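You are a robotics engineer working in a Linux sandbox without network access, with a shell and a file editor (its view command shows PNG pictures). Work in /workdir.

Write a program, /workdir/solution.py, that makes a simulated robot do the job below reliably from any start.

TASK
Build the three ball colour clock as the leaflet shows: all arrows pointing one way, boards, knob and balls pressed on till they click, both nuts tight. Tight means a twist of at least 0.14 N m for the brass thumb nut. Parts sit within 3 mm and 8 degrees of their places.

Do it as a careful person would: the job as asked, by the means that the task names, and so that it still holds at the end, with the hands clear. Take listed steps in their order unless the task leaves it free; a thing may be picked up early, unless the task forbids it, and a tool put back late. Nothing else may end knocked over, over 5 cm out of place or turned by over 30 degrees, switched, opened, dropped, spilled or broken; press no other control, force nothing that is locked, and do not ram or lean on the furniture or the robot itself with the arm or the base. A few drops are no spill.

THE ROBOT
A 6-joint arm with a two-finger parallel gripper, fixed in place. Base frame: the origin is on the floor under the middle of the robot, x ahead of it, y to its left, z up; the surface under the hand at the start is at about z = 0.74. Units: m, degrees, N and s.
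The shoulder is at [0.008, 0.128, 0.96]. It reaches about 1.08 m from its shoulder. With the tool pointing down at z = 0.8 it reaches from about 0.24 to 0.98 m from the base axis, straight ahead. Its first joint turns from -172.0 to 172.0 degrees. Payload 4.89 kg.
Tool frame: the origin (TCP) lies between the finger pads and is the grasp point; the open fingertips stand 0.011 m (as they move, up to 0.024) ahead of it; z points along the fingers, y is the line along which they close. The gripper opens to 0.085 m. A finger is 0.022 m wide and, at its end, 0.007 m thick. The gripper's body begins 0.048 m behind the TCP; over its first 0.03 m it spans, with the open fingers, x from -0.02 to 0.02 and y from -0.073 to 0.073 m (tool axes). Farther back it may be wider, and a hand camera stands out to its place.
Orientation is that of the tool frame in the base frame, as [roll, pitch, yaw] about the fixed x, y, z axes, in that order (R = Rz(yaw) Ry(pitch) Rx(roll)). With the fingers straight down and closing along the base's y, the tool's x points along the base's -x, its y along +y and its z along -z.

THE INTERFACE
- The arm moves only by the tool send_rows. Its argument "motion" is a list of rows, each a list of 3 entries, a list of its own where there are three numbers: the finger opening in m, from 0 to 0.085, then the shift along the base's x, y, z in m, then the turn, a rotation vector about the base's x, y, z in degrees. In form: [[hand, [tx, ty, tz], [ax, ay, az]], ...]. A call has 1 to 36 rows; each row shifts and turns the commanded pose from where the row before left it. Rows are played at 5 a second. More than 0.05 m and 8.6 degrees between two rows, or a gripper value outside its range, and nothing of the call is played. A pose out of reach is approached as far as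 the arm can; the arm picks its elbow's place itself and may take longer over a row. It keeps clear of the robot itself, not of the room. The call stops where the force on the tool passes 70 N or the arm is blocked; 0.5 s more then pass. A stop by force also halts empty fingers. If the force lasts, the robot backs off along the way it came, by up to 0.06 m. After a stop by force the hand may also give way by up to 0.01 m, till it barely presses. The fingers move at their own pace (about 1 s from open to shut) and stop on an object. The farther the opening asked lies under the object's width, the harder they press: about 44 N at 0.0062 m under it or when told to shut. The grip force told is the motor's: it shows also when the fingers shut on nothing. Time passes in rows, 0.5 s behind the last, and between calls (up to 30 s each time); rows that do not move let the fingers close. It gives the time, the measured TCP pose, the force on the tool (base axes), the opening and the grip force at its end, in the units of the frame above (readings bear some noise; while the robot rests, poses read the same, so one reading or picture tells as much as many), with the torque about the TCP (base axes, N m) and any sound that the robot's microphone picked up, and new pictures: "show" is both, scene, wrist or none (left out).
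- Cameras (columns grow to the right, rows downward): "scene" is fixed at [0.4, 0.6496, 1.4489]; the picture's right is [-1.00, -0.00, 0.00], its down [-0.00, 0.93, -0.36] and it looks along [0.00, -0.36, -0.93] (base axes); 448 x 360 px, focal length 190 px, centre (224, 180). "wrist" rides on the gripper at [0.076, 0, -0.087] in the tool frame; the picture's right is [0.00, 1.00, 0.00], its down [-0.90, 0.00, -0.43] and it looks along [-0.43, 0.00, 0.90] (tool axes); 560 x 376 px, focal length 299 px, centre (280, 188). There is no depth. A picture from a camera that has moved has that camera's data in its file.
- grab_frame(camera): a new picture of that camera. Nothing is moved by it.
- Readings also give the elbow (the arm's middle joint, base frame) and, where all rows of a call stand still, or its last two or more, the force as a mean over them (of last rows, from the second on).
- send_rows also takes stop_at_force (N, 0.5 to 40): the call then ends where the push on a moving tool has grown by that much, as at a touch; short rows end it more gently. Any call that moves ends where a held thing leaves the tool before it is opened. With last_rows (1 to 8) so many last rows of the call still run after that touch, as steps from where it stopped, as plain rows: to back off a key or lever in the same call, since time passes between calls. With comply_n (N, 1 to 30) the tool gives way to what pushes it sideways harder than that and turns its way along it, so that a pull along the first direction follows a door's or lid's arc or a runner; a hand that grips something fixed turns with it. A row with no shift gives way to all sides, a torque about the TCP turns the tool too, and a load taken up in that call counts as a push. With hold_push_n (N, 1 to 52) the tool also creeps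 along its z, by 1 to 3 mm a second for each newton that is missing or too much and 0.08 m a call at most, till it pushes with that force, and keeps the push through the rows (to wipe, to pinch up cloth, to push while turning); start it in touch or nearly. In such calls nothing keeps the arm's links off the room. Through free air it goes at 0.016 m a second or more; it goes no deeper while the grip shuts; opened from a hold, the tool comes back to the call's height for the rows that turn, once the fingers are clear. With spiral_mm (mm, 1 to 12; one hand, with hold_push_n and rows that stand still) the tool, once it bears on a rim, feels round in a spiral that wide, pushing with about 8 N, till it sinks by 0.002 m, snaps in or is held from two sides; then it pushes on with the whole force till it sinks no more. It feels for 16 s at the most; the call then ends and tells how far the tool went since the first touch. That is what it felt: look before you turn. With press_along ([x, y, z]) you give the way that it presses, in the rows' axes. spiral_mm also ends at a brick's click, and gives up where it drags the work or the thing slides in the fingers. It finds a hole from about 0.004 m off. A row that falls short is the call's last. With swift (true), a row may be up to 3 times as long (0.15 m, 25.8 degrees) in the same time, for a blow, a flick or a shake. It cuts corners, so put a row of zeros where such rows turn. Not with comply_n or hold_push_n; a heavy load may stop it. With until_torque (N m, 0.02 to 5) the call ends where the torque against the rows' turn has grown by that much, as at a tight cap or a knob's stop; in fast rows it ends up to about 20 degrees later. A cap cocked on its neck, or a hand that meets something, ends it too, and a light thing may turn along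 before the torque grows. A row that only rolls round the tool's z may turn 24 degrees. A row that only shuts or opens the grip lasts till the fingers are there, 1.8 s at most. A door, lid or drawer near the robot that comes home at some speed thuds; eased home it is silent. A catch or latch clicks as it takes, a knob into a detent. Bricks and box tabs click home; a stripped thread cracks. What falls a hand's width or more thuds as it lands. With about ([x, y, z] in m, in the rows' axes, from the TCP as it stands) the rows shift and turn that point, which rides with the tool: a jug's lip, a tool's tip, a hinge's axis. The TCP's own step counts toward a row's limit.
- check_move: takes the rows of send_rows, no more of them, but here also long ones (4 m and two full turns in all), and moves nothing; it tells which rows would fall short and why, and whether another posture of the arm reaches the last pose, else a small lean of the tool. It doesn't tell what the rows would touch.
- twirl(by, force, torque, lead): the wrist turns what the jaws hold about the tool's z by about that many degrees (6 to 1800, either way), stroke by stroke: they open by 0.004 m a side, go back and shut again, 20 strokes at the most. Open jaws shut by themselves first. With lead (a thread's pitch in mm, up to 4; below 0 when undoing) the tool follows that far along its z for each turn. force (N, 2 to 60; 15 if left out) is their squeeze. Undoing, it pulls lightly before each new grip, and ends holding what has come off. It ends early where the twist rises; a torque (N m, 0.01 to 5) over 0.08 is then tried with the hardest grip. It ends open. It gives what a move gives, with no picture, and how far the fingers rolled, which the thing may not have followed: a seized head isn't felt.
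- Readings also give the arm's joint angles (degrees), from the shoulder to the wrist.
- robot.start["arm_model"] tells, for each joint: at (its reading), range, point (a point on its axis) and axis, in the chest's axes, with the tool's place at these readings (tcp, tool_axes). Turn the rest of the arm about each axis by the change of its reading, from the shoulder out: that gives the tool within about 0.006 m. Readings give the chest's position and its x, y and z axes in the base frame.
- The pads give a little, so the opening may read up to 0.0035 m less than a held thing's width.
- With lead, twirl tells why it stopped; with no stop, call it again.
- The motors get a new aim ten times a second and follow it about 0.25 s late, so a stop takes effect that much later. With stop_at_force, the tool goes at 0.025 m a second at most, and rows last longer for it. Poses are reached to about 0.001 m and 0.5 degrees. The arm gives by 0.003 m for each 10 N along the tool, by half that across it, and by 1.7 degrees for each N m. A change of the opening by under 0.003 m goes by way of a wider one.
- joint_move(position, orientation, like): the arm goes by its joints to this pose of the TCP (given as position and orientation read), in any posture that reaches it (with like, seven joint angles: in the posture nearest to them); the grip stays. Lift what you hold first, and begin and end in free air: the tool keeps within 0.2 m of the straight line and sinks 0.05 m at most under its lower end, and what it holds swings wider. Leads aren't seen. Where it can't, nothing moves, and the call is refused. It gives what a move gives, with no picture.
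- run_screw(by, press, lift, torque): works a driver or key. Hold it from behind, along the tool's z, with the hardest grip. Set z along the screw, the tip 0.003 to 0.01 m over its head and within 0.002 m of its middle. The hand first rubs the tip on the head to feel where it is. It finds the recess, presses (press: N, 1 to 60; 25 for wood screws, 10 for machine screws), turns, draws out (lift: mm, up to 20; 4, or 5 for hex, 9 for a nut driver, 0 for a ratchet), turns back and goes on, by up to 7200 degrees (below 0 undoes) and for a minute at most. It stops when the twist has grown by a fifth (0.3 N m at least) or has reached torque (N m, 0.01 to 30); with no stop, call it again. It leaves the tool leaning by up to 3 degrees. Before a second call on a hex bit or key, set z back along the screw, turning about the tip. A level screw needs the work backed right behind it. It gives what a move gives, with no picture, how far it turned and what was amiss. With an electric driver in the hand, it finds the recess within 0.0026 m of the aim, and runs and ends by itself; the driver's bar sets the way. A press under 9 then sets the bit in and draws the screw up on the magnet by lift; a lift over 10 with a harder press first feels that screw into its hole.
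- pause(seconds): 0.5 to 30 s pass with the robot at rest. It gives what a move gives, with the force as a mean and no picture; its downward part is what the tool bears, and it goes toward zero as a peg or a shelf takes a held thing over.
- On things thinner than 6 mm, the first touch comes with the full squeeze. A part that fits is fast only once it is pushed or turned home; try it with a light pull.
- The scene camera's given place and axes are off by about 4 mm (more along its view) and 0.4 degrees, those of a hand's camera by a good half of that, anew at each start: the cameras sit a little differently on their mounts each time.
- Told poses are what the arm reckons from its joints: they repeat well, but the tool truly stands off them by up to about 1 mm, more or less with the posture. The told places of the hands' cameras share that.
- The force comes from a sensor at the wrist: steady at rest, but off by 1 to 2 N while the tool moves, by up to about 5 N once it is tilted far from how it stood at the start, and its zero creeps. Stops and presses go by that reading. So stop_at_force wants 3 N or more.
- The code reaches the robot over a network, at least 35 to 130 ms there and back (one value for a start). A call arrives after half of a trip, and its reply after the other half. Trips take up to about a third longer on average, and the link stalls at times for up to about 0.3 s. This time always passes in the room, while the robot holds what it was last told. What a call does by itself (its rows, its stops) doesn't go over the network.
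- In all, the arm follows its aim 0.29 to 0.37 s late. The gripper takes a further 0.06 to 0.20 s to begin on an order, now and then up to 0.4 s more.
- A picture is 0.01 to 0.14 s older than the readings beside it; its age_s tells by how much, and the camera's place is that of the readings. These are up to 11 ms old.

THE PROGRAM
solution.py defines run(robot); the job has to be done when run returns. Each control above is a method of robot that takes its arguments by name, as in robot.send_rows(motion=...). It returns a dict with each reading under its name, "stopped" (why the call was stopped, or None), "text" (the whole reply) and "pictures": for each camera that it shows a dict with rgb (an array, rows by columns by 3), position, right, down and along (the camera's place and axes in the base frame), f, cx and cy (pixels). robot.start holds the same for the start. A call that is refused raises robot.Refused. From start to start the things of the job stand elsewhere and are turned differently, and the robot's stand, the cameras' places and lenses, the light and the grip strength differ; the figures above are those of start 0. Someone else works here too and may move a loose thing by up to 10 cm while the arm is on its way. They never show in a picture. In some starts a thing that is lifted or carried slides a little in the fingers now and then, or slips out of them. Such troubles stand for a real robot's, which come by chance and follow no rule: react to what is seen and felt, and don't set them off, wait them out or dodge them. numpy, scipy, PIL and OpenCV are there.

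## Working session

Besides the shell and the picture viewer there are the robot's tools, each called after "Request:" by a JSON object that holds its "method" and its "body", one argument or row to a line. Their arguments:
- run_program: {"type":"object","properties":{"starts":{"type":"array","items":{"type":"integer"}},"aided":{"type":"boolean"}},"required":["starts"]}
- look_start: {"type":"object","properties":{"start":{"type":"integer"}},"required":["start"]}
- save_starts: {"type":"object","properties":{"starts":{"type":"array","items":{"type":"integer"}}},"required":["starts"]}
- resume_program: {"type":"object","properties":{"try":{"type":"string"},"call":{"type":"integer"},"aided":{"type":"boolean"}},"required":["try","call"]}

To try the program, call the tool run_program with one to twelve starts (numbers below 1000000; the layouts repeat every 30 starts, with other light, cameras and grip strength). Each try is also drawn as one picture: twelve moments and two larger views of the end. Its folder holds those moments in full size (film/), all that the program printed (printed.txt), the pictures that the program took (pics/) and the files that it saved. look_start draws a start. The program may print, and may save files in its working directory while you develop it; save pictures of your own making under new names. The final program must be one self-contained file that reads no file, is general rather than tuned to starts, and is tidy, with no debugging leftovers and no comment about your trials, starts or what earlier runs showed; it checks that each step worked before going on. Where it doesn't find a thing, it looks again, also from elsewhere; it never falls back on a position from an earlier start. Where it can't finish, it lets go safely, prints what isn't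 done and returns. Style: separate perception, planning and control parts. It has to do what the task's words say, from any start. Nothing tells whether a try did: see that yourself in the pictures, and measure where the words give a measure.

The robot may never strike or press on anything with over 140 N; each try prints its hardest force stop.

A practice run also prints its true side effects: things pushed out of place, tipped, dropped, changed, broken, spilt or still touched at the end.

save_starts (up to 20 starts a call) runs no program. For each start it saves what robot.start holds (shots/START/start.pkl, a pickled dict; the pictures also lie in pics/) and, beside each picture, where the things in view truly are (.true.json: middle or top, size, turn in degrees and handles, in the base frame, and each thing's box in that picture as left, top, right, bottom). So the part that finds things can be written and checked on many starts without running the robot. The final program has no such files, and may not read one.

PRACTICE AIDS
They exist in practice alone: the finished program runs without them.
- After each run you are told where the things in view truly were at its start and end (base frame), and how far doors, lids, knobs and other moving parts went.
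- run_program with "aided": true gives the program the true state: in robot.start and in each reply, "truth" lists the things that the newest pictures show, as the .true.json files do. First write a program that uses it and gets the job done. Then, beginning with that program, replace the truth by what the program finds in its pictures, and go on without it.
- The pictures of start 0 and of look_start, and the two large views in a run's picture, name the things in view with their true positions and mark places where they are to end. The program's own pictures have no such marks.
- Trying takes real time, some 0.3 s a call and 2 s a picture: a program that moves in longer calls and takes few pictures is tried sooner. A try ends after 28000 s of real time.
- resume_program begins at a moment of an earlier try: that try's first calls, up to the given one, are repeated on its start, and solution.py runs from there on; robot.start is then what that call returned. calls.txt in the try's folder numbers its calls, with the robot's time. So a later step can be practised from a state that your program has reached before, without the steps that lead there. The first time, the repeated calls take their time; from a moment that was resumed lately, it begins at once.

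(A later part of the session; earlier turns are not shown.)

```bash
cd /workdir && cat src/d_view.py src/e_fit.py src/g_bench.py src/h_kin.py src/k_arm.py
```

```text
# ======================================================================== perception: pictures and edges

class View:
    """A picture with its camera. The camera's axes are right, down and along."""

    def __init__(self, picture, tool=None, opening=None, mount=None):
        self.rgb = np.asarray(picture["rgb"])
        axes = np.column_stack([picture["right"], picture["down"], picture["along"]])
        self.told = Pose(Rotation.from_matrix(axes).as_matrix(), picture["position"])
        if tool is not None:
            self.told = tool @ LENS
        self.f, self.centre = float(picture["f"]), np.array([picture["cx"], picture["cy"]]) - 0.5
        self.size = np.array(self.rgb.shape[1::-1])
        self.tool, self.opening = tool, opening
        self.smooth = cv2.GaussianBlur(self.rgb.astype(np.float32), (0, 0), 0.6)
        self.mount(mount or Pose())
        self.fingers = self._finger_depth()

    def mount(self, correction):
        """Sets how the camera really sits, against its told place."""
        self.camera = self.told @ correction
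        self.eye = self.camera.p

    def pixel(self, points):
        q = self.camera.local(points)
        return self.centre + self.f * q[..., :2] / np.maximum(q[..., 2:], 1e-4)

    def ray(self, uv):
        xy = (np.asarray(uv, float) - self.centre) / self.f
        return unit(np.concatenate([xy, np.ones_like(xy[..., :1])], -1) @ self.camera.R.T)

    def at_height(self, uv, z):
        rays = self.ray(uv)
        return self.eye + rays * (z - self.eye[2]) / np.minimum(rays[..., 2:], -1e-3)

    def sample(self, uv, image=None):
        uv = np.asarray(uv, np.float32)
        grid = uv.reshape(-1, uv.shape[-2], 2)
        found = cv2.remap(self.smooth if image is None else image, grid, None, cv2.INTER_LINEAR,
                          borderMode=cv2.BORDER_REPLICATE)
        return found.reshape(uv.shape[:-1] + found.shape[2:])

    def shows(self, points, border=3):
        """Whether these points are inside the picture and not behind the fingers."""
        uv = self.pixel(points)
        inside = ((uv > border) & (uv < self.size - 1 - border)).all(-1)
        i = np.clip(uv / 4, 0, np.array(self.fingers.shape[::-1]) - 1).astype(int)
        return inside & (self.fingers[i[..., 1], i[..., 0]] > np.linalg.norm(points - self.eye, axis=-1) + 2 * MM)

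    def _finger_depth(self):
        """A coarse depth picture of the robot's own fingers."""
        u, v = np.meshgrid(np.arange(1.5, self.size[0], 4), np.arange(1.5, self.size[1], 4))
        if self.tool is None:
            return np.full(u.shape, np.inf)
        rays = self.ray(np.stack([u, v], -1).reshape(-1, 2)) @ self.tool.R
        depth, _ = finger_shape(self.opening).cast(self.tool.local(self.eye), rays)
        return ndimage.minimum_filter(depth.reshape(u.shape), 3)


class Edges:
    """The edges of a shape at a pose that a view should show, and where the picture has them."""

    def __init__(self, view, shape, pose, others=()):
        self.view = view
        eye = pose.local(view.eye)
        points, tangents = shape.edges(eye)
        world = pose(points)
        reach = np.linalg.norm(points - eye, axis=1)
        keep = view.shows(world) & (shape.cast(eye, unit(points - eye))[0] > reach - 0.4 * MM)
        if others:
            keep &= Group(others).cast(view.eye, unit(world - view.eye))[0] > reach - 1.5 * MM
        self.index = np.flatnonzero(keep)
        world, n = world[keep], len(self.index)
        uv = view.pixel(world)
        along = view.pixel(world + MM * tangents[keep] @ pose.R.T) - uv
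        normal = unit(along)[:, ::-1] * [1, -1]
        depth, colour = shape.cast(eye, view.ray(np.vstack([uv + 0.8 * normal, uv - 0.8 * normal])) @ pose.R)
        free = np.isinf(depth).reshape(2, n)
        colour[np.isinf(depth)] = GROUND
        change = colour[:n] - colour[n:]
        outline = free.any(0)
        useful = ((np.linalg.norm(change, axis=1) > 35) | outline) & ~free.all(0)
        useful &= np.linalg.norm(along, axis=1) > 0.25 * MM * view.f / reach[keep]
        self.index, self.points = self.index[useful], points[keep][useful]
        self.uv, self.normal, self.change = uv[useful], normal[useful], unit(change[useful])
        shading = (unit(colour[:n]) * unit(colour[n:])).sum(1) > 0.9999
        self.unsigned = ((outline | shading & (pose.tilt > 25)) & (colour.max(1).reshape(2, n).min(0) > 60))[useful]

    def slopes(self, offsets, shift=0.0):
        """The picture's contrast across each edge, at these pixel offsets (evenly spaced by half a pixel)."""
        steps = np.concatenate([[offsets[0] - 1, offsets[0] - 0.5], offsets, [offsets[-1] + 0.5, offsets[-1] + 1]])
        line = (self.uv + shift)[:, None] + steps[None, :, None] * self.normal[:, None]
        beside = self.normal[:, None, ::-1] * [1, -1]
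        profile = sum(self.view.sample(line + k * beside) for k in (-1, 0, 1)) / 3
        slope = profile[:, 4:] - profile[:, :-4]
        signed = np.einsum("nkc,nc->nk", slope, self.change)
        return np.where(self.unsigned[:, None], np.linalg.norm(slope, axis=2), signed)

    def search(self, reach):
        """Sets offset (pixels along the normal) and strength (0 to 1) of the likeliest edge within reach."""
        if not len(self.uv):
            self.offset = self.strength = np.zeros(0)
            return self
        offsets = np.arange(-np.ceil(reach) - 0.5, np.ceil(reach) + 0.6, 0.5)
        s = self.slopes(offsets)
        mid = s[:, 1:-1]
        peak = (mid >= s[:, :-2]) & (mid > s[:, 2:]) & (mid > 0)
        merit = peak * np.sqrt(np.abs(mid)) * np.exp(-0.5 * (offsets[1:-1] / (0.8 * reach)) ** 2)
        rows, k = np.arange(len(s)), merit.argmax(1) + 1
        a, b, c = s[rows, k - 1], s[rows, k], s[rows, k + 1]
        self.offset = offsets[k] + 0.25 * np.clip((a - c) / np.minimum(a - 2 * b + c, -1e-6), -1, 1)
        self.strength = peak[rows, k - 1] * np.clip((b - 5) / 20, 0, 1)
        self.target = self.uv + self.offset[:, None] * self.normal
        return self

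    def misfit(self, pose):
        """How far off each edge is at this pose, in pixels, and how that changes as its point moves."""
        view, world = self.view, pose(self.points)
        q = view.camera.local(world)
        error = ((view.pixel(world) - self.target) * self.normal).sum(1)
        lean = -(self.normal * q[:, :2]).sum(1, keepdims=True) / q[:, 2:]
        return error, (view.f / q[:, 2:] * np.hstack([self.normal, lean])) @ view.camera.R.T, world


class Fit:
    """A pose that has been fitted to pictures, and how well the pictures bear it out."""

    def __init__(self, pose, edges):
        self.pose, self.edges = pose, edges
        self.count = sum(len(e.uv) for e in edges)
        met = [np.minimum(1, 2 * e.strength) * np.exp(-0.5 * (e.offset / 0.8) ** 2) for e in edges]
        self.shares = [float(m.mean()) if len(m) else 0.0 for m in met]
        self.support = float(np.concatenate(met).sum() / max(self.count, 1))


def nudged(pose, step):
    """The pose moved by a step of millimetres and degrees."""
    return Pose(turn(step[3:]) @ pose.R, pose.p + step[:3] * MM)


def departure(pose, home):
    return np.concatenate([(pose.p - home.p) / MM, turn_vector(pose.R @ home.R.T)])


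def rates(pull, lever):
    """How errors change with a step, from how they change as their points move."""
    return np.hstack([pull * MM, np.cross(lever, pull) * np.pi / 180])


def fit(shape, pose, views, doubt, reaches=(4, 2.5, 1.5), axes=None, home=None, others=()):
    """Moves a shape till its edges lie on those of the pictures.

    doubt tells how far (3 times mm, 3 times degrees, along the given axes) the pose may be from home.
    """
    home = home or pose
    frame = np.kron(np.eye(2), np.eye(3) if axes is None else axes)
    belief = frame @ np.diag(1.0 / np.square(doubt)) @ frame.T
    for reach in reaches:
        edges = [Edges(view, shape, pose, others).search(reach) for view in views]
        for _ in range(3):
            H, g = belief.copy(), belief @ departure(pose, home)
            for e in edges:
                if len(e.uv):
                    error, pull, world = e.misfit(pose)
                    J, weight = rates(pull, world - pose.p), 0.5 * e.strength / (1 + (error / (0.3 * reach)) ** 2)
                    H, g = H + J.T @ (J * weight[:, None]), g + J.T @ (weight * error)
            pose = nudged(pose, -np.linalg.solve(H, g))
    return Fit(pose, [Edges(view, shape, pose, others).search(1.5) for view in views])


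def calibrate(shape, pose, views, mount):
    """Fits the camera's mount together with a thing that it has seen from several sides."""
    belief = np.diag(1.0 / np.square([50, 50, 20, 3, 3, 20, 3, 3, 3, 0.3, 0.3, 0.3]))
    home = pose
    for reach in (9, 6, 4, 2.5, 1.5, 1.5):
        edges = [Edges(view, shape, pose).search(reach) for view in views]
        for _ in range(3):
            H, g = belief.copy(), belief @ np.concatenate([departure(pose, home), departure(mount, Pose())])
            for e in edges:
                if len(e.uv):
                    error, pull, world = e.misfit(pose)
                    axes = e.view.told.R
                    J = np.hstack([rates(pull, world - pose.p), -rates(pull @ axes, (world - e.view.eye) @ axes)])
                    weight = 0.1 * e.strength / (1 + (error / (0.4 * reach)) ** 2)
                    H, g = H + J.T @ (J * weight[:, None]), g + J.T @ (weight * error)
            step = -np.linalg.solve(H, g)
            pose, mount = nudged(pose, step[:6]), nudged(mount, step[6:])
            for view in views:
                view.mount(mount)
    return Fit(pose, [Edges(view, shape, pose).search(1.5) for view in views]), mount


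# ======================================================================== planning: the bench and the room round the hand

class Thing:
    """Something that stands on the bench."""

    def __init__(self, kind, pose, shape=None, merit=1.0):
        self.kind, self.pose, self.shape, self.merit = kind, pose, shape or SHAPES[kind], merit

    @property
    def middle(self):
        return self.pose(self.shape.middle)


class Bench:
    """What is known of the bench. The mat's axes: x along it, y away from the robot, the origin on the table."""

    def __init__(self, mat):
        self.mat, self.leaflet, self.base = mat, None, None
        self.fitted, self.loose = [], []

    @property
    def table(self):
        return self.mat.p[2]

    def ground(self, point):
        on_mat = SHAPES["mat"].solids[0].distance(self.mat.local(point) * [1, 1, 0] + MM * Z) < 0
        return self.table + MAT_TOP * on_mat

    def clock(self):
        """The base and the parts on it."""
        if self.base is None:
            return []
        return [Thing("base", self.base)] + [Thing(part.kind, self.base @ part.pose) for part in self.fitted]

    def fixtures(self):
        behind = Thing("back", self.mat) if self.leaflet is None else Thing("leaflet", self.leaflet)
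        return [Thing("mat", self.mat), Thing("wall", self.mat), behind]

    def things(self, without=None):
        return self.fixtures() + self.clock() + [thing for thing in self.loose if thing is not without]

    def distance(self, points, things):
        found = points[..., 2] - self.table
        for thing in things:
            found = np.minimum(found, thing.shape.distance(thing.pose.local(points)))
        return found


@functools.lru_cache(64)
def hand_balls(opening):
    """The hand as balls in the tool's axes: their middles and radii."""
    half, tip = opening / 2, fingertip(opening)
    rows = [(0.0, 7.0, 11.0), (5.0, 7.5, 11.0), (10.0, 8.0, 11.0), (15.0, 12.0, 11.0), (22.0, 14.0, 11.0),
            (30.0, 14.0, 11.0)]
    balls = [(x * MM, side * (half + y * MM), tip - back * MM, 0.0) for back, thick, wide in rows for side in (-1, 1)
             for x in np.linspace(-wide, wide, 6) for y in (0.0, thick)]
    for side, x in itertools.product((-1, 1), (-0.006, 0.006)):
        balls += [(x, side * (half + 0.011), tip - 0.045, 0.011), (x, side * (half / 2 + 0.036), tip - 0.060, 0.014),
                  (x, side * (half / 2 + 0.036), tip - 0.080, 0.015)]
    balls += [(0, y, -0.068, 0.021) for y in (-0.02, 0, 0.02)] + [(0, 0, z, 0.043) for z in (-0.11, -0.15, -0.19)]
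    balls += [(0.082, y, -0.099, 0.024) for y in (-0.025, 0, 0.025)]
    return np.array(balls)[:, :3], np.array(balls)[:, 3]


def stacked(poses, points):
    """The same points at many poses."""
    return points @ np.array([pose.R.T for pose in poses]) + np.array([pose.p for pose in poses])[:, None]


# ======================================================================== planning: the arm's reach and its ways

HAND_DOWN = np.diag([-1.0, 1.0, -1.0])


def hand(yaw, pitch=0.0):
    """The hand's axes. Its camera looks toward yaw; the fingers lean that way by pitch."""
    return turn(Z * yaw) @ turn(-Y * pitch) @ HAND_DOWN


def hand_parts(R):
    """Splits the hand's axes into a yaw and a lean (a level rotation vector) that follows it."""
    lean = turn_between(-Z, R[:, 2])
    return heading(-(lean.T @ R)[:, 0]), turn_vector(lean)


class Reach:
    """The arm's links, taken from the robot's own model, and its joint angles for a pose of the tool."""

    def __init__(self, start):
        model = start["arm_model"]
        points, chest = np.array(model["point"]), np.array(start["chest position"])
        self.pivot = chest + points[0]
        out = level(model["at"][0])
        side = np.cross(Z, out)
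        shoulder, elbow, wrist, neck = ([(points[i] - points[0]) @ out, points[i][2]] for i in (1, 3, 4, 5))
        self.upper = np.linalg.norm(np.subtract(elbow, shoulder))
        self.fore = np.linalg.norm(np.subtract(wrist, elbow))
        tcp, along = np.array(model["tcp"]), np.array(model["tool_axes"])[:, 2]
        self.offset = (points[5] - points[0]) @ side
        self.tool = (tcp - points[5]) @ along
        self.knuckle = np.linalg.norm(tcp - self.tool * along - points[5] - ((tcp - points[5]) @ side) * side) \
            + np.linalg.norm(np.subtract(neck, wrist))
        self.ranges = np.delete(np.array(model["range"]), 2, 0)

    def solve(self, pose):
        """The six joint angles, the length left before the arm is straight, and the two wrist points."""
        centre = pose.p - self.tool * pose.R[:, 2] - self.pivot
        swing = heading(centre) - np.degrees(np.arcsin(min(1.0, self.offset / max(np.hypot(*centre[:2]), 1e-6))))
        out, side = level(swing), level(swing + 90)
        link = unit(np.cross(pose.R[:, 2], side))
        wrist = centre - self.knuckle * link
        span = np.hypot(wrist @ out, wrist[2])
        bend = np.arccos(np.clip((span ** 2 - self.upper ** 2 - self.fore ** 2) / (2 * self.upper * self.fore), -1, 1))
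        raised = np.arctan2(wrist @ out, wrist[2]) - np.arctan2(self.fore * np.sin(bend),
                                                                self.upper + self.fore * np.cos(bend))
        nod = np.degrees(raised + bend - np.arctan2(link @ out, link[2])) + 90
        roll = np.degrees(np.arctan2(pose.R[:, 1] @ link, -pose.R[:, 0] @ link))
        joints = np.array([swing, np.degrees(raised), np.degrees(bend), nod, angle(pose.R[:, 2], side), roll])
        return joints, self.upper + self.fore - span, self.pivot + np.array([centre, wrist - self.offset * side])

    def allows(self, pose, spare=0.012):
        joints, slack, _ = self.solve(pose)
        inside = (joints > self.ranges[:, 0] + 3) & (joints < self.ranges[:, 1] - 3)
        return bool(inside.all() and slack > spare and 25 < joints[4] < 155 and joints[2] < 150)

    def path(self, start, end, step=0.02, swing=8.0):
        """Poses from start to end: straight, eased at the ends, the hand turning the way its last joint allows."""
        (yaw0, lean0), (yaw1, lean1) = hand_parts(start.R), hand_parts(end.R)
        first, last = self.solve(start)[0], self.solve(end)[0]
        rough = (last[0] - last[5]) - (first[0] - first[5])
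        sweep = rough + wrap(yaw1 - yaw0 - rough)
        n = int(np.ceil(max(np.linalg.norm(end.p - start.p) / step,
                            (abs(sweep) + np.linalg.norm(lean1 - lean0)) / swing, 1)))
        return [Pose(turn(lean0 + s * (lean1 - lean0)) @ hand(yaw0 + s * sweep), start.p + s * (end.p - start.p))
                for s in np.concatenate([[0], (np.arange(n) + 0.5) / n, [1]])]


class Ways:
    """Finds poses and ways that the arm reaches with room to spare."""

    def __init__(self, bench, reach):
        self.bench, self.reach = bench, reach

    def room(self, poses, opening, without=None, things=None):
        """The least distance between the hand and the things on the bench, for each pose."""
        middles, radii = hand_balls(round(opening, 4))
        things = self.bench.things(without) if things is None else things
        return (self.bench.distance(stacked(poses, middles), things) - radii).min(1)

    def reaches(self, pose, spare=0.012):
        """Whether the arm gets there, with its wrist clear of the wall and the leaflet."""
        wrist = self.reach.solve(pose)[2]
        return self.reach.allows(pose, spare) and self.bench.distance(wrist, self.bench.fixtures()).min() > 0.066

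    def free(self, poses, opening, load, margin):
        """Whether the hand, and the thing that it holds, keep that far from all else at these poses."""
        if self.room(poses, opening).min() < margin:
            return False
        if load is None:
            return True
        return self.bench.distance(stacked(poses, load.pose(load.shape.skin)), self.bench.things()).min() > margin

    def hop(self, start, end, opening, load):
        """The corners of the lowest way up, across and down."""
        for z in np.arange(min(start.p[2], end.p[2]), 1.12, 0.01):
            corners = [start] + [pose.shifted(max(0.0, z - pose.p[2]) * Z) for pose in (start, end)] + [end]
            across = self.reach.path(*corners[1:3])
            if self.free(across, opening, load, 0.009):
                return corners[1:] if all(self.reaches(pose, 0.003) for pose in across) else None
        return None

    def route(self, start, end, opening, load=None):
        """The corners of a way from start to end, by a place over the mat if need be; None if there is none."""
        direct = self.hop(start, end, opening, load)
        if direct:
            return direct
        for z, y, pose in itertools.product((0.87, 0.95, 1.04), (-0.03, -0.12, 0.05), (start, end)):
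            via = Pose(hand(hand_parts(pose.R)[0]), self.bench.mat([0, y, z - self.bench.table]))
            first = self.hop(start, via, opening, load)
            second = first and self.hop(via, end, opening, load)
            if second:
                return first + second
        return None

    def viewpoints(self, point, distance, now, opening, earlier=(), slant=20.0):
        """Poses from which the hand's camera sees a point well, and from another side than these earlier eyes."""
        found = []
        facing = hand_parts(now.R)[0]
        for yaw, pitch, longer in itertools.product(range(0, 360, 30), (-30, -15, 0, 15, 25), (1.0, 1.25, 1.6)):
            R = hand(self.bench.mat.yaw + yaw, pitch)
            pose = Pose(R, point - R @ LENS(unit([0, -0.17, 1]) * distance * longer))
            back = pose(LENS.p) - point
            alike = sum(max(0.0, 45 - angle(back, eye - point)) for eye in earlier)
            cost = abs(angle(back, Z) - slant) / 20 + 4 * (longer - 1) + alike / 8
            found.append((cost + abs(wrap(self.bench.mat.yaw + yaw - facing)) / 180, pose))
        for _, pose in sorted(found, key=lambda f: f[0]):
            sight = point + np.linspace(0.25, 1, 12)[:, None] * (pose(LENS.p) - point)
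            if self.reaches(pose) and self.room([pose], opening)[0] > 0.02 \
                    and self.bench.distance(sight, self.bench.fixtures()).min() > 0.005:
                yield pose


# ======================================================================== control: the arm

class Trouble(Exception):
    """A step has not gone as planned; it may be tried again."""


class Arm:
    """Sends the robot's calls and keeps its last readings."""

    def __init__(self, robot):
        self.robot, self.reach = robot, Reach(robot.start)
        self.opening, self.mount, self.clicks = WIDE, Pose(), 0
        self.read(robot.start)

    def read(self, reply):
        self.pose = Pose(Rotation.from_euler("xyz", reply["orientation"], degrees=True).as_matrix(), reply["position"])
        self.force, self.width = np.array(reply["ft_force"]), reply["gripper_width"]
        self.text, self.stopped = reply.get("text", ""), reply.get("stopped")
        self.clicks += any(line.startswith("heard") and ("snap" in line or "click" in line)
                           for line in self.text.split("\n"))
        self.reply = reply

    def row(self, shift=(0, 0, 0), spin=(0, 0, 0)):
        return [float(self.opening), [float(s) for s in shift], [float(s) for s in spin]]

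    def rows(self, poses):
        return [self.row(b.p - a.p, turn_vector(b.R @ a.R.T)) for a, b in zip(poses, poses[1:])]

    def send(self, rows, **options):
        """Plays rows; tells whether all of them ran."""
        for i in range(0, len(rows), 36):
            self.read(self.robot.send_rows(motion=rows[i:i + 36], **options))
            if self.stopped or "out of reach" in self.text:
                return False
        return True

    def follow(self, corners, step=0.04):
        """Goes from corner to corner in straight lines, resting at each."""
        rows, here = [], self.pose
        for corner in corners:
            if max(np.divide(here.apart(corner), (0.0002, 0.2))) > 1:
                rows += self.rows(self.reach.path(here, corner, step, 7.5)) + [self.row()]
                here = corner
        if not self.send(rows):
            raise Trouble("the arm stopped on its way: %s" % (self.stopped or "out of reach"))

    def set_fingers(self, opening):
        self.opening = float(np.clip(opening, 0.0, WIDE))
        self.send([self.row()] * 2)

    def look(self):
        self.grabbed = self.robot.grab_frame(camera="wrist")
        return View(self.grabbed["pictures"]["wrist"], self.pose, self.width, self.mount)
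```

```bash
cd /workdir && cat src/f_find.py; cat dev/d1.py dev/data.py dev/t3.py dev/lib.py
```

```text
# ======================================================================== perception: finding things

class Chart:
    """A picture laid flat: what a view shows of a level rectangle about a pose, x to the right and y down the rows."""

    def __init__(self, view, frame, size, step):
        self.frame, self.step = frame, step
        self.half = (np.round(np.asarray(size) / step) - 1) / 2
        grid = np.stack(np.meshgrid(*(np.arange(2 * h + 1) for h in self.half)), -1)
        points = self.point(grid)
        self.pixels = view.pixel(points)
        self.rgb = view.sample(self.pixels)
        self.seen = view.shows(points, 1)

    def point(self, uv):
        xy = (np.asarray(uv, float) - self.half) * self.step
        return self.frame(np.concatenate([xy, np.zeros_like(xy[..., :1])], -1))


def warmth(rgb):
    """High on wood, low on what is grey or white."""
    return (rgb[..., 0] - rgb[..., 2]) / (rgb.sum(-1) + 20)


def lightness(rgb):
    return np.log(rgb.sum(-1) + 20)


def find_outline(charts, feature, contrast, length, width, yaws=range(0, 180, 3)):
    """The level rectangle over whose edges a feature rises most, going outward, with a score of 1 at the most.

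    Of a rectangle with no width only the edge on its -y side counts.
    """
    chart, found = charts[0], []
    maps = [np.where(c.seen, feature(c.rgb), np.nan).astype(np.float32) for c in charts]
    n, m = int(round(length / chart.step / 2)), int(round(width / chart.step / 2))
    for yaw in yaws:
        spin = cv2.getRotationMatrix2D(tuple(chart.half), float(yaw), 1.0)
        spun = np.array([cv2.warpAffine(f, spin, f.shape[::-1], borderValue=float("nan")) for f in maps])
        score = np.zeros(spun.shape[1:], np.float32)
        for axis, half, offset in ((0, n, m), (1, m, n))[:2 if m else 1]:
            rise = np.clip((np.roll(spun, -2, axis + 1) - np.roll(spun, 2, axis + 1)) / contrast, -1, 1)
            rise = np.nansum(rise, 0) / np.maximum(np.isfinite(rise).sum(0), 1)
            along = ndimage.uniform_filter1d(rise, 2 * half + 1, 1 - axis, mode="constant") * half
            score += ndimage.shift(along, np.eye(2)[axis] * -offset, order=0) if m else 0
            score -= ndimage.shift(along, np.eye(2)[axis] * offset, order=0)
        v, u = np.unravel_index(score.argmax(), score.shape)
        found.append((score[v, u] / (2 * (n + m) if m else n), yaw, cv2.invertAffineTransform(spin) @ [u, v, 1]))
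    score, yaw, uv = max(found, key=lambda f: f[0])
    return float(score), flat_pose(chart.point(uv), chart.frame.yaw + yaw)


def find_mat(views):
    """The mat's pose, or None."""
    charts = [Chart(view, flat_pose([0.45, 0.2, TABLE_HEIGHT + MAT_TOP]), (1.8, 1.8), 0.006) for view in views]
    score, pose = find_outline(charts, warmth, 0.1, 0.64, 0.28)
    if pose.R[:, 1] @ pose.p < 0:
        pose = pose @ flat_pose([0, 0, 0], 180)
    found = fit(SHAPES["mat"], pose.shifted(-MAT_TOP * Z), views, [10, 10, 0.1, 0.02, 0.02, 2], (6, 4, 2, 1.5))
    return found.pose if score > 0.6 else None


def find_leaflet(views, mat):
    """The pose of the leaflet's page, or None: its foot is a pale line on the wood behind the mat."""
    charts = [Chart(view, mat @ flat_pose([0, 0.27, 0]), (0.9, 0.26), 0.004) for view in views]
    score, foot = find_outline(charts, warmth, 0.06, 0.42, 0.0, range(-24, 25, 2))
    page = foot @ Pose(turn(LEAFLET_LEAN * X))
    found = fit(SHAPES["page"], page, views, [30, 10, 1, 1, 0.3, 3], (12, 8, 4, 2), axes=foot.R)
    return found.pose if score > 0.5 else None


def find_base(views, mat):
    """The base's pose, or None: it is a white plate, and its sockets tell which way round it lies."""
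    charts = [Chart(view, mat @ flat_pose([0, 0.03, 0.018]), (0.8, 0.56), 0.002) for view in views]
    plate = find_outline(charts, lambda rgb: -lightness(rgb), 0.4, 0.209, 0.116)[1].shifted(-0.01 * Z)
    found = max((fit(SHAPES["base"], plate @ flat_pose([0, 0, 0], yaw), views, [8, 8, 1, 0.5, 0.5, 3], (6, 4, 2, 1.5))
                 for yaw in (0, 180)), key=lambda f: f.support)
    return found.pose if found.support > 0.35 else None


def silhouette(view, things, floor):
    """The pixels that these things cover."""
    mask = np.zeros(view.rgb.shape[:2], np.uint8)
    for thing in things:
        for solid in thing.shape.solids:
            points = thing.pose(solid.skin(0.012))
            points[:, 2] = np.maximum(points[:, 2], floor)
            points = points[view.camera.local(points)[:, 2] > 0.02]
            if len(points) > 2:
                cv2.fillConvexPoly(mask, cv2.convexHull(np.round(view.pixel(points)).astype(np.int32)), 1)
    return mask > 0


def grown(mask, pixels):
    return cv2.dilate(mask.astype(np.uint8), np.ones((2 * pixels + 1,) * 2, np.uint8)) > 0


def oddness(rgb, behind, grain=0.11):
    """Over 1 where a pixel is neither its background nor a shadow on it."""
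    change = np.log(rgb + 12) - np.log(behind + 12)
    lighter = change.mean(-1)
    tint = np.linalg.norm(change - lighter[..., None], axis=-1)
    return np.maximum(tint / (grain + 0.15 * np.maximum(-lighter, 0)), np.maximum(lighter / 0.2, -lighter / 0.6))


class Backdrop:
    """What a view would show of the bare mat and table, and which of its pixels stand out from that."""

    def __init__(self, view, bench):
        self.view = view
        uv = np.stack(np.meshgrid(*(np.arange(n) for n in view.size)), -1)
        top, low = (np.abs(bench.mat.local(view.at_height(uv, bench.table + z)) - [0, y, 0])
                    for z, y in ((MAT_TOP, 0), (0, 0.15)))
        mat = (top[..., :2] < [0.32, 0.14]).all(-1)
        table = (low[..., :2] < [0.57, 0.343]).all(-1) & ~mat
        known = [Thing("mat", bench.mat, Shape(SHAPES["mat"].solids[1:]))] + bench.clock()
        known += [] if bench.leaflet is None else [Thing("leaflet", bench.leaflet)]
        fingers = cv2.resize(view.fingers, tuple(view.size), interpolation=cv2.INTER_NEAREST) < 1
        self.bare = (mat | table) & ~grown(silhouette(view, known, bench.table), 2) & ~grown(fingers, 4)
        slab = silhouette(view, [Thing("mat", bench.mat, Shape(SHAPES["mat"].solids[:1]))], bench.table)
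        seam = grown(slab, 3) & grown(~mat, 3)
        shades = np.log(cv2.GaussianBlur(view.smooth, (0, 0), 0.8) + 12)
        self.sharp = np.linalg.norm(np.gradient(shades, axis=(0, 1)), axis=(0, 3)) > 0.07
        layers = [self._smooth(mask & self.bare & ~seam, colour) for mask, colour in ((mat, GREY), (table, WOOD))]
        self.behind = np.where(mat[..., None], *layers)
        self.light = self.behind / np.where(mat[..., None], GREY, WOOD).astype(np.float32)
        self.evened = view.smooth / self.light
        odd = oddness(view.smooth, self.behind, np.where(mat, 0.075, 0.11))
        odd[seam] = np.min([oddness(view.smooth[seam], (s * layers[0][seam] + (1 - s) * layers[1][seam]) * shade)
                            for s in (0, 0.5, 1) for shade in (1, 0.45)], 0)
        self.odd = cv2.morphologyEx(((odd > 1) & self.bare).astype(np.uint8), cv2.MORPH_OPEN, np.ones((3, 3))) > 0
        self.odd = cv2.morphologyEx(self.odd.astype(np.uint8), cv2.MORPH_CLOSE, np.ones((5, 5))) > 0

    def _smooth(self, mask, nominal):
        """The colour of one surface all over the picture, with the things on it left out."""
        rgb, mask = self.view.smooth[::4, ::4], mask[::4, ::4]
        typical = np.median(rgb[mask], 0) if mask.sum() > 30 else np.array(nominal, np.float32) * rgb.mean() / 130
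        colour = np.broadcast_to(typical, rgb.shape)
        busy = grown(self.sharp, 4)[::4, ::4] | (oddness(rgb, typical * rgb.sum(-1, keepdims=True) / typical.sum()) > 1.5)
        for sigmas in ((14,), (14, 7), (7, 4), (4,)):
            weight = (mask & ~busy).astype(np.float32)[..., None]
            for sigma in sigmas:
                blurred, trust = cv2.GaussianBlur(np.dstack([rgb * weight, weight]), (0, 0), sigma), 0.5 / sigma ** 2
                colour = (blurred[..., :3] + trust * colour) / (blurred[..., 3:] + trust)
            busy = grown(mask & (oddness(rgb, colour) > 0.9), 1)
        return cv2.resize(colour.astype(np.float32), tuple(self.view.size))

    def spots(self, things, floor):
        """The patches that stand out and are none of these things: their middles, areas (m2) and pixels."""
        left = self.odd & ~grown(silhouette(self.view, things, floor), 3)
        labels, count = ndimage.label(cv2.morphologyEx(left.astype(np.uint8), cv2.MORPH_OPEN, np.ones((4, 4))))
        found = []
        for i in range(1, count + 1):
            pixels = np.argwhere(labels == i)[:, ::-1]
            middle = self.view.at_height(pixels.mean(0), floor + 0.013)
            depth = self.view.camera.local(middle)[2]
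            area = len(pixels) * (depth / self.view.f) ** 2 * depth / np.linalg.norm(middle - self.view.eye)
            if area > 70e-6 and self.sharp[labels == i].sum() > 1.5 * np.sqrt(len(pixels)):
                found.append((middle, area, pixels))
        return sorted(found, key=lambda f: -f[1])


def lying(kind, R, point, floor):
    """A part turned by R, with its middle over a point and its lowest corner at this height."""
    shape = SHAPES[kind]
    pose = Pose(R, point - R @ shape.middle)
    return pose.shifted((floor - pose(shape.skin)[:, 2].min()) * Z)


def stances(kind, point, bench, upset):
    """Families of ways in which a part may lie at a point: level, leaning on the mat's edge, or upset."""
    floor = bench.ground(point)
    if kind == "ball":
        return [[lying(kind, np.eye(3), point, floor)]]
    yaws = [turn(Z * yaw) for yaw in range(0, 360, 20 if kind in BOARDS else 30)]
    upright = yaws if kind in BOARDS else [np.eye(3)]
    families = [upright]
    if kind in ROUND or upset:
        families += [[yaw @ turn(roll * X) for yaw in yaws for roll in ((90, 270) if kind in BOARDS else (90,))]]
        families += [[R @ turn(180 * X) for R in upright]] * (kind != "spacer")
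    poses = [[lying(kind, R, point, floor) for R in family] for family in families]
    place = bench.mat.local(point)[:2]
    for axis in np.flatnonzero(np.abs(np.abs(place) - [0.32, 0.14]) < 0.6 * SHAPES[kind].size[0]):
        hinge = np.cross(Z, bench.mat.R[:, axis] * np.sign(place[axis]))
        for lean in (10,) if kind == "blue" else (17, 36) if kind in BOARDS else (20, 48):
            poses.append([lying(kind, turn(hinge * lean) @ R, point, bench.table) for R in upright])
    return poses


def painted(view, shape, pose):
    """A small picture of a shape: its pixels, which of them it covers, and their colours."""
    corners = view.pixel(pose(shape.skin))
    uv = np.stack(np.meshgrid(*(np.arange(a - 1, b + 2) for a, b in
                                zip(np.floor(corners.min(0)), np.ceil(corners.max(0))))), -1)
    depth, colour = shape.cast(pose.local(view.eye), view.ray(uv.reshape(-1, 2)) @ pose.R)
    return uv, np.isfinite(depth).reshape(uv.shape[:2]), colour.reshape(*uv.shape[:2], 3)


def match(backdrop, shape, pose, slack):
    """Slides a picture of a shape over the view by up to slack pixels; gives the best score and the pose there."""
    view = backdrop.view
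    uv, covered, colour = painted(view, shape, pose)
    around = np.stack(np.meshgrid(*(np.arange(a - slack, b + slack + 1) for a, b in zip(uv[0, 0], uv[-1, -1]))), -1)
    light, behind = view.sample(around, backdrop.light), view.sample(around, backdrop.behind)
    seen = np.dstack([(view.sample(around) - behind) / light / 70, view.sample(around, backdrop.odd.astype(np.float32))])
    drawn = np.dstack([(colour - (behind / light).mean((0, 1))) / 70 * 0.7, np.ones(covered.shape)]) * covered[..., None]
    score = 2 * cv2.matchTemplate(seen.astype(np.float32), drawn.astype(np.float32), cv2.TM_CCORR) - (drawn ** 2).sum()
    shift = np.array(np.unravel_index(score.argmax(), score.shape))[::-1] - slack
    middle = pose(shape.middle)
    return score.max(), pose.shifted(view.at_height(view.pixel(middle) + shift, middle[2]) - middle)


def kinship(seen, drawn):
    """Whether pixels have these colours on the whole, from 0 to 1; glare may have washed them out."""
    tints = [(c - c.mean(1, keepdims=True)).mean(0) / (c.mean() + 20) for c in (seen, drawn)]
    faded = np.clip(tints[0] @ tints[1] / (tints[1] @ tints[1] + 1e-3), 0.3 if seen.mean() < 130 else 0.0, 1.5)
    miss = np.linalg.norm(tints[0] - faded * tints[1]) / (0.15 + 0.15 * np.linalg.norm(tints[0]))
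    return float(np.exp(-0.5 * miss ** 2) * np.clip(0.6 + faded, 0, 1) ** (np.linalg.norm(tints[1]) > 0.2))


def likeness(backdrop, thing):
    """How well a thing's colours and extent agree with a view, from 0 to 1."""
    view = backdrop.view
    uv, covered, colour = painted(view, thing.shape, thing.pose)
    covered &= view.sample(uv, backdrop.bare.astype(np.float32)) > 0.5
    if covered.sum() < 20:
        return 0.5
    filled = view.sample(uv, backdrop.odd.astype(np.float32))[covered].mean()
    return kinship(view.sample(uv, backdrop.evened)[covered], colour[covered]) * (0.4 + 0.6 * filled)


def settle(kind, pose, views, bench, others=()):
    """Fits a loose part to the views, and lays it level unless they show it leaning."""
    shape, loose = SHAPES[kind], (1e-3 if kind == "ball" else 8)
    reaches = (9, 6, 4, 2) if kind in ("ball", "bar", "blue") else (4, 3, 2, 1.5)
    found = fit(shape, pose, views, [6, 6, 2.5, loose, loose, 10], reaches, others=others)
    axis = found.pose.R[:, np.abs(found.pose.R[2]).argmax()]
    up = Z * np.sign(axis[2])
    middle = found.pose(shape.middle)
    flat = lying(kind, turn_between(axis, up) @ found.pose.R, middle, bench.ground(middle))
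    if angle(axis, up) < 16 and abs(flat(shape.middle)[2] - middle[2]) < 0.004:
        level_fit = fit(shape, flat, views, [3, 3, 0.2, 0.05, 0.05, 5], (2.5, 1.5), others=others)
        if level_fit.support > found.support - 0.03:
            return level_fit
    return found


def judge(kind, pose, backdrops, bench):
    """A part fitted from this first guess, with its merit from 0 to 1."""
    found = settle(kind, pose, [b.view for b in backdrops], bench, bench.clock())
    thing = Thing(kind, found.pose)
    thing.merit = found.support * np.sqrt(np.mean([likeness(b, thing) for b in backdrops])) * (found.count > 15)
    return thing


def recognise(spot, backdrops, bench, kinds, upset=False):
    """The part that best explains a spot in the first of these views; or None."""
    point, _, pixels = spot
    first, found = backdrops[0], []
    colours = first.evened[pixels[:, 1], pixels[:, 0]]
    for kind in kinds:
        _, covered, colour = painted(first.view, SHAPES[kind], lying(kind, np.eye(3), point, bench.table))
        share = covered.sum() / len(pixels)
        if share > 5 or share > 0.5 and kinship(colours, colour[covered]) < 0.02:
            continue
        slack = int(np.clip(abs(np.ptp(pixels, axis=0).max() - 0.7 * max(covered.shape)) / 2, 6, 40))
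        for family in stances(kind, point, bench, upset):
            matches = sorted((match(first, SHAPES[kind], pose, slack) for pose in family), key=lambda m: -m[0])
            found += [judge(kind, pose, backdrops, bench) for _, pose in matches[:2]
                      if likeness(first, Thing(kind, pose)) > 0.06]

    def rank(thing):
        explained = grown(silhouette(first.view, [thing], 0), 1)[pixels[:, 1], pixels[:, 0]].mean()
        return thing.merit * explained * usual(thing)
    return max(found, key=rank, default=None)


def usual(thing):
    """Parts mostly stand upright: a weight in favour of that."""
    return 1.0 if thing.pose.tilt < 3 else 0.92


def find_bar(backdrops, bench):
    """The bar, or None: it is a dark strip that may lie level or slope from a rail or the mat's edge."""
    views = [b.view for b in backdrops]
    charts = [Chart(view, bench.mat @ flat_pose([0, 0.06, 0.017]), (1.1, 0.52), 0.003) for view in views]
    for chart, backdrop in zip(charts, backdrops):
        chart.seen &= backdrop.view.sample(chart.pixels, backdrop.bare.astype(np.float32)) > 0.5
    strips = [find_outline(some, lightness, 0.35, 0.216, 0.038) for some in [charts] + [[c] for c in charts]]
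    fits = []
    for _, strip in sorted(strips, key=lambda s: -s[0])[:3]:
        for lift, slope in ((0.001, 0), (-0.012, 0), (-0.004, 5), (-0.004, -5)):
            pose = (strip @ Pose(turn(slope * Y))).shifted(lift * Z)
            fits.append(fit(SHAPES["bar"], pose, views, [8, 8, 5, 10, 4, 3], (8, 5, 3, 2, 1.5), axes=strip.R))
    found = max(fits, key=lambda f: f.support * (f.count > 100))
    return Thing("bar", found.pose, merit=found.support) if found.support > 0.45 else None


def find_parts(backdrops, bench, kinds, known=(), upset=False):
    """The loose parts in these views, other than those known."""
    found = []
    for backdrop in backdrops:
        tried = []
        while True:
            spots = [s for s in backdrop.spots([*known, *found], bench.table) if all(gap(s[0], p) > 0.006 for p in tried)]
            if not spots:
                break
            point = spots[0][0]
            tried.append(point)
            others = sorted((b for b in backdrops if b is not backdrop and b.view.shows(point, 12)),
                            key=lambda b: np.linalg.norm(b.view.eye - point))
            thing = recognise(spots[0], [backdrop] + others[:2], bench, kinds, upset)
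            if thing and thing.merit > 0.3 and all(t.shape.distance(t.pose.local([thing.middle]))[0] > 0.004
                                                   for t in [*known, *found]):
                found.append(thing)
    return found


def examine(backdrops, bench, guess, known=(), upset=False):
    """The part that lies where one was thought to be, recognised afresh in each of these close views."""
    found = [judge(guess.kind, guess.pose, backdrops, bench)]
    if guess.kind == "bar":
        found = [Thing("bar", f.pose, merit=f.support) for f in [settle("bar", guess.pose, [b.view for b in backdrops], bench)]]
        return found[0] if found[0].merit > 0.6 else max(found + [find_bar(backdrops, bench) or found[0]], key=lambda t: t.merit)
    for backdrop in backdrops:
        aim = backdrop.view.pixel(guess.middle)
        spots = [s for s in backdrop.spots(known, bench.table) if np.linalg.norm(s[2] - aim, axis=1).min() < 12]
        if spots and max(t.merit for t in found) < 0.72:
            in_turn = [backdrop] + [b for b in backdrops if b is not backdrop]
            found += filter(None, [recognise(spots[0], in_turn, bench, SMALL, upset)])
    best = max(found, key=lambda t: t.merit * usual(t) * t.shape.size[0] ** 0.25)
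    if best.kind in BOARDS:
        reverse = judge(best.kind, best.pose @ flat_pose([0, 0, 0], 180), backdrops, bench)
        best = max(best, reverse, key=lambda t: t.merit)
    return best


def find_hole(views, centre):
    """The direction of a ball's hole, a dark disc, from its centre; None if no view shows it."""
    radius, best, found = SHAPES["ball"].solids[0].radius, 0.2, None
    holes = unit(Block(0, 0, 30, 30, -15, 15).skin(0.0008))
    u = unit(np.cross(holes, [0.31, 0.83, 0.07]))[:, None]
    a = np.radians(np.arange(0, 360, 30))[:, None]
    around = np.cos(a) * u + np.sin(a) * np.cross(holes[:, None], u)
    for view in views:
        toward = unit(view.eye - centre)
        near = holes @ toward > np.cos(np.radians(66))
        rings = [holes[near, None] * np.cos(r) + around[near] * np.sin(r) for r in np.radians([6, 12, 20.5])]
        shade = [lightness(view.sample(view.pixel(centre + radius * ring_))) for ring_ in rings]
        rim = np.where(rings[2] @ toward > 0.3, shade[2] - shade[1], np.nan)
        contrast = np.minimum(np.nanpercentile(rim, 20, axis=1), np.median(shade[2], 1) - shade[0].mean(1))
        if contrast.max() > best:
            best, found = contrast.max(), holes[near][contrast.argmax()]
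    return found


def find_held(view, held):
    """How a part really sits in the fingers, which centre it but may let it slide; with the picture's support."""
    fits = []
    for x, z in ((0, 0), (0, 4), (0, -3), (4, 0), (-4, 0), (0, 8)):
        pose = view.tool @ held.pose.shifted(np.array([x, 0, z]) * MM)
        spin = 1e-3 if held.kind == "ball" else 1
        fits.append(fit(held.shape, pose, [view], [1.5, 0.4, 0.8, spin, 3 * spin, 1.5 * spin], (5, 3, 2, 1.5),
                        axes=view.tool.R))
        if fits[0].support > 0.55:
            break
    best = max(fits, key=lambda f: f.support + 0.06 * (f is fits[0]))
    return view.tool.inverse() @ best.pose, best.support


def track_base(views, bench, doubt, others=()):
    """Fits the base, with the parts on it, to new views."""
    whole = Group([Thing("base", Pose())] + bench.fitted)
    reaches = (4, 2.5, 1.5) if doubt < 2 else (12, 8, 4, 2.5, 1.5)
    return fit(whole, bench.base, views, [doubt, doubt, 0.1 * doubt, 0.05 * doubt, 0.05 * doubt, doubt / 2], reaches,
               others=others)


import pickle
NAMES={'clock':'base','black':'bar','cream':'spacer','blue':'blue','red':'red','green':'green','orange':'knob','brass':'nut','white':'ball'}
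def run(robot):
    arm=Arm(robot); D={'scene':robot.start['pictures']['scene'],'views':[]}; T=[]
    scene=View(D['scene']); bench=Bench(find_mat([scene])); ways=Ways(bench,arm.reach)
    def look(tag,point,dist,earlier=(),slant=20):
        for pose in itertools.islice(ways.viewpoints(point,dist,arm.pose,WIDE,earlier,slant),8):
            r=ways.route(arm.pose,pose,WIDE)
            if r: break
        else: print('no view',tag); return None
        arm.follow(r); v=arm.look(); tr=arm.grabbed.get('truth',[])
        D['views'].append((tag,arm.grabbed['pictures']['wrist'],tr,arm.pose.R,arm.pose.p,arm.width))
        for t in tr:
            k=NAMES.get(t['name'].split()[0])
            if k: T[:]=[u for u in T if not(u[0]==k and (gap(u[1]['centre'],t['centre'])<0.015 or k in('base','bar','blue','red','knob')))]+[(k,t)]
        return v
    try:
        V=[look('top',bench.mat([0,0.1,0]),0.45)]
        bench.leaflet=find_leaflet(V+[scene],bench.mat)
        l=[t for t in arm.grabbed['truth'] if 'leaflet' in t['name']]
        if l and bench.leaflet: print('leaflet err',flat_pose(l[0]['centre'],l[0]['yaw']).local(bench.leaflet.p).round(3),round(bench.leaflet.yaw-l[0]['yaw'],1))
        else: print('leaflet',bench.leaflet)
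        for x,y in((-0.3,0.13),(-0.3,-0.08),(0,-0.08),(0.3,-0.08),(0.3,0.13)):
            look('survey',bench.mat([x,y,0]),0.36,slant=10)
        b=[t for k,t in T if k=='base'][0]; bench.base=flat_pose(b['centre'][:2]+[0.748],b['yaw']); E=[]
        for slant in(5,38,38,38,38):
            v=look('cal',bench.base([0,0,0.01]),0.2,E,slant); E.append(v.eye)
        for i,(k,t) in enumerate(list(T)):
            if k=='base': continue
            E=[]
            for slant in(15,32):
                v=look(f'{k}.{i}',np.array(t['centre']),0.21 if k=='bar' else 0.175,E,slant)
                if v: E.append(v.eye)
        arm.set_fingers(0); print('grip',arm.reply['finger_force'],len(T)); arm.set_fingers(WIDE)
    except Trouble as e: print(e,arm.text)
    pickle.dump(D,open('data.pkl','wb'))
from lib import *
NAMES={'clock':'base','black':'bar','cream':'spacer','blue':'blue','red':'red','green':'green','orange':'knob','brass':'nut','white':'ball'}
LAY=[0,15,1,2,3,4,7,9,10,14,16,19,22,29]
class D_: pass
def load(n):
    f=glob.glob(f'/workdir/runs/01[78]_start{n}/data.pkl')[0]; D=pickle.load(open(f,'rb')); d=D_(); d.n=n
    d.scene=View(D['scene']); d.views=[]
    for tag,pic,tr,R,p,w in D['views']:
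        v=View(pic,Pose(R,p),w); v.tag=tag; v.truth=[(NAMES[t['name'].split()[0]],t) for t in tr if t['name'].split()[0] in NAMES]; d.views.append(v)
    d.survey=[v for v in d.views if v.tag in('top','survey')]; d.cal=[v for v in d.views if v.tag=='cal']
    c=f'/workdir/dev/cache{n}.pkl'
    if not os.path.exists(c):
        b=[t for k,t in d.cal[0].truth if k=='base'][0]
        ft,mount=calibrate(SHAPES['base'],flat_pose(b['centre'][:2]+[0.748],b['yaw']),d.cal,Pose())
        for v in d.views: v.mount(mount)
        mat=fit(SHAPES['mat'],find_mat(d.survey),d.survey,[20,20,0.1,.02,.02,3],(2,1.5)); leaf=find_leaflet(d.survey,mat.pose)
        print(n,'base',ft.pose.p*1000,b['centre'],round(ft.pose.tilt,2),np.round(ft.shares,2),'mount',mount.p*1000,'mat',mat.pose.p*1000,round(mat.pose.yaw,2),round(mat.support,2))
        pickle.dump([(q.R,q.p) for q in(mount,ft.pose,mat.pose,leaf)],open(c,'wb'))
    d.mount,d.base,d.mat,d.leaflet=[Pose(*q) for q in pickle.load(open(c,'rb'))]
    for v in d.views: v.mount(d.mount)
    d.bench=Bench(d.mat); d.bench.base=d.base; d.bench.leaflet=d.leaflet
    d.parts=[]
    for v in d.survey:
        for k,t in v.truth:
            if k!='base' and not any(k==k2 and gap(t['centre'],t2['centre'])<0.01 for k2,t2 in d.parts): d.parts.append((k,t))
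    return d
if __name__=='__main__':
    ims=[]
    for n in LAY:
        d=load(n); ims.append(gam(d.survey[1+LAY.index(n)%2*1].rgb,0.8))
    save('a',grid(ims[2:11],3))
from t2 import *
def one(n):
    d=load(n); t0=time.time(); out=[]; ims=[]; st=[]
    for tag in dict.fromkeys(v.tag for v in d.views if '.' in v.tag):
        V=[v for v in d.views if v.tag==tag]; k=tag.split('.')[0]; aim=V[0].at_height(V[0].centre+[0,-0.17*299],0.755)
        c=[t for kk,t in V[0].truth if kk==k and gap(t['centre'],aim)<0.02]
        if not c or not any(kk==k and gap(t['centre'],c[0]['centre'])<0.003 for kk,t in V[-1].truth): continue
        t=c[0]; B=[Backdrop(v,d.bench) for v in V]
        g=Thing(k,lying(k,turn(Z*(t['yaw']+(2 if k=='bar' else 40))),np.array(t['centre'])+[0.002,0.002,0],t['foot_top_z'][0])); f=examine(B,d.bench,g); msg=None
        if k=='ball':
            h=find_hole(V,f.pose.p)
            if h is not None or t['tilt']>60: out.append(('hole',t['tilt'],None if h is None else round(angle(h,-Z))))
        if not f: msg=f'MISS {k}/{t["tilt"]}'
        else:
            e=err(f,t); st.append((k,f.merit,*e))
            if f.kind!=k: msg=f'WRONG {k}/{t["tilt"]}->{f.kind} {f.merit:.2f}'
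            elif e[0]>2.6 or e[1]>3 or e[2]>4 or f.merit<0.5: msg=f'{k}/{t["tilt"]} {np.round(e)} {f.merit:.2f}'
        if msg:
            out.append(msg); r=70 if k in('blue','ball') else 160 if k=='bar' else 42
            im=np.vstack([cv2.resize(draw(v,[Edges(v,f.shape,f.pose).search(1.5)] if f else [],3,(v.pixel(np.array(t['centre'])),r)),(200,200),interpolation=cv2.INTER_AREA) for v in (V*2)[:2]]); cv2.putText(im,f'{n} {msg}',(2,12),0,0.38,(255,255,0)); ims.append(im)
    return f'{n} t={time.time()-t0:.0f} {out}',ims,st
if __name__=='__main__':
    I=[];S=[]
    with mp.Pool(2) as p:
        for r,ims,st in p.imap(one,[int(a) for a in sys.argv[1:]] or LAY): print(r,flush=True); I+=ims; S+=st
    for k in KINDS+('bar',):
        a=np.array([s[1:] for s in S if s[0]==k]); print(k,len(a),'merit',np.percentile(a[:,0],[0,20,50]).round(2),'err med',np.median(a[:,1:],0).round(1))
    if I: save('a',grid(I[:27],9))
import glob,pickle,json,os,sys,time
for _f in sorted(glob.glob('/workdir/src/[a-y]_*.py')): exec(compile(open(_f).read(),_f,'exec'),globals())
from u import gam,grid,save
np.set_printoptions(precision=3,suppress=True,linewidth=170)
def tool_of(pos,ori): return Pose(Rotation.from_euler('xyz',ori,degrees=True).as_matrix(),pos)
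def draw(view,edges,k=2,box=None,g=0.7):
    im=cv2.resize(gam(view.rgb,g),None,fx=k,fy=k,interpolation=cv2.INTER_CUBIC)
    for e in edges:
        st=getattr(e,'strength',np.ones(len(e.uv))); off=getattr(e,'offset',np.zeros(len(e.uv)))
        for (u,v),s,o in zip(e.uv,st,off):
            c=(0,255,0) if s>0.3 and abs(o)<0.8 else (255,0,255)
            cv2.circle(im,(int(round(((u+.5)*k-.5)*16)),int(round(((v+.5)*k-.5)*16))),12,c,-1,cv2.LINE_AA,4)
    if box is not None:
        (u,v),r=box; im=cv2.getRectSubPix(im,(int(2*r*k),int(2*r*k)),(float(u*k),float(v*k)))
    return im
```

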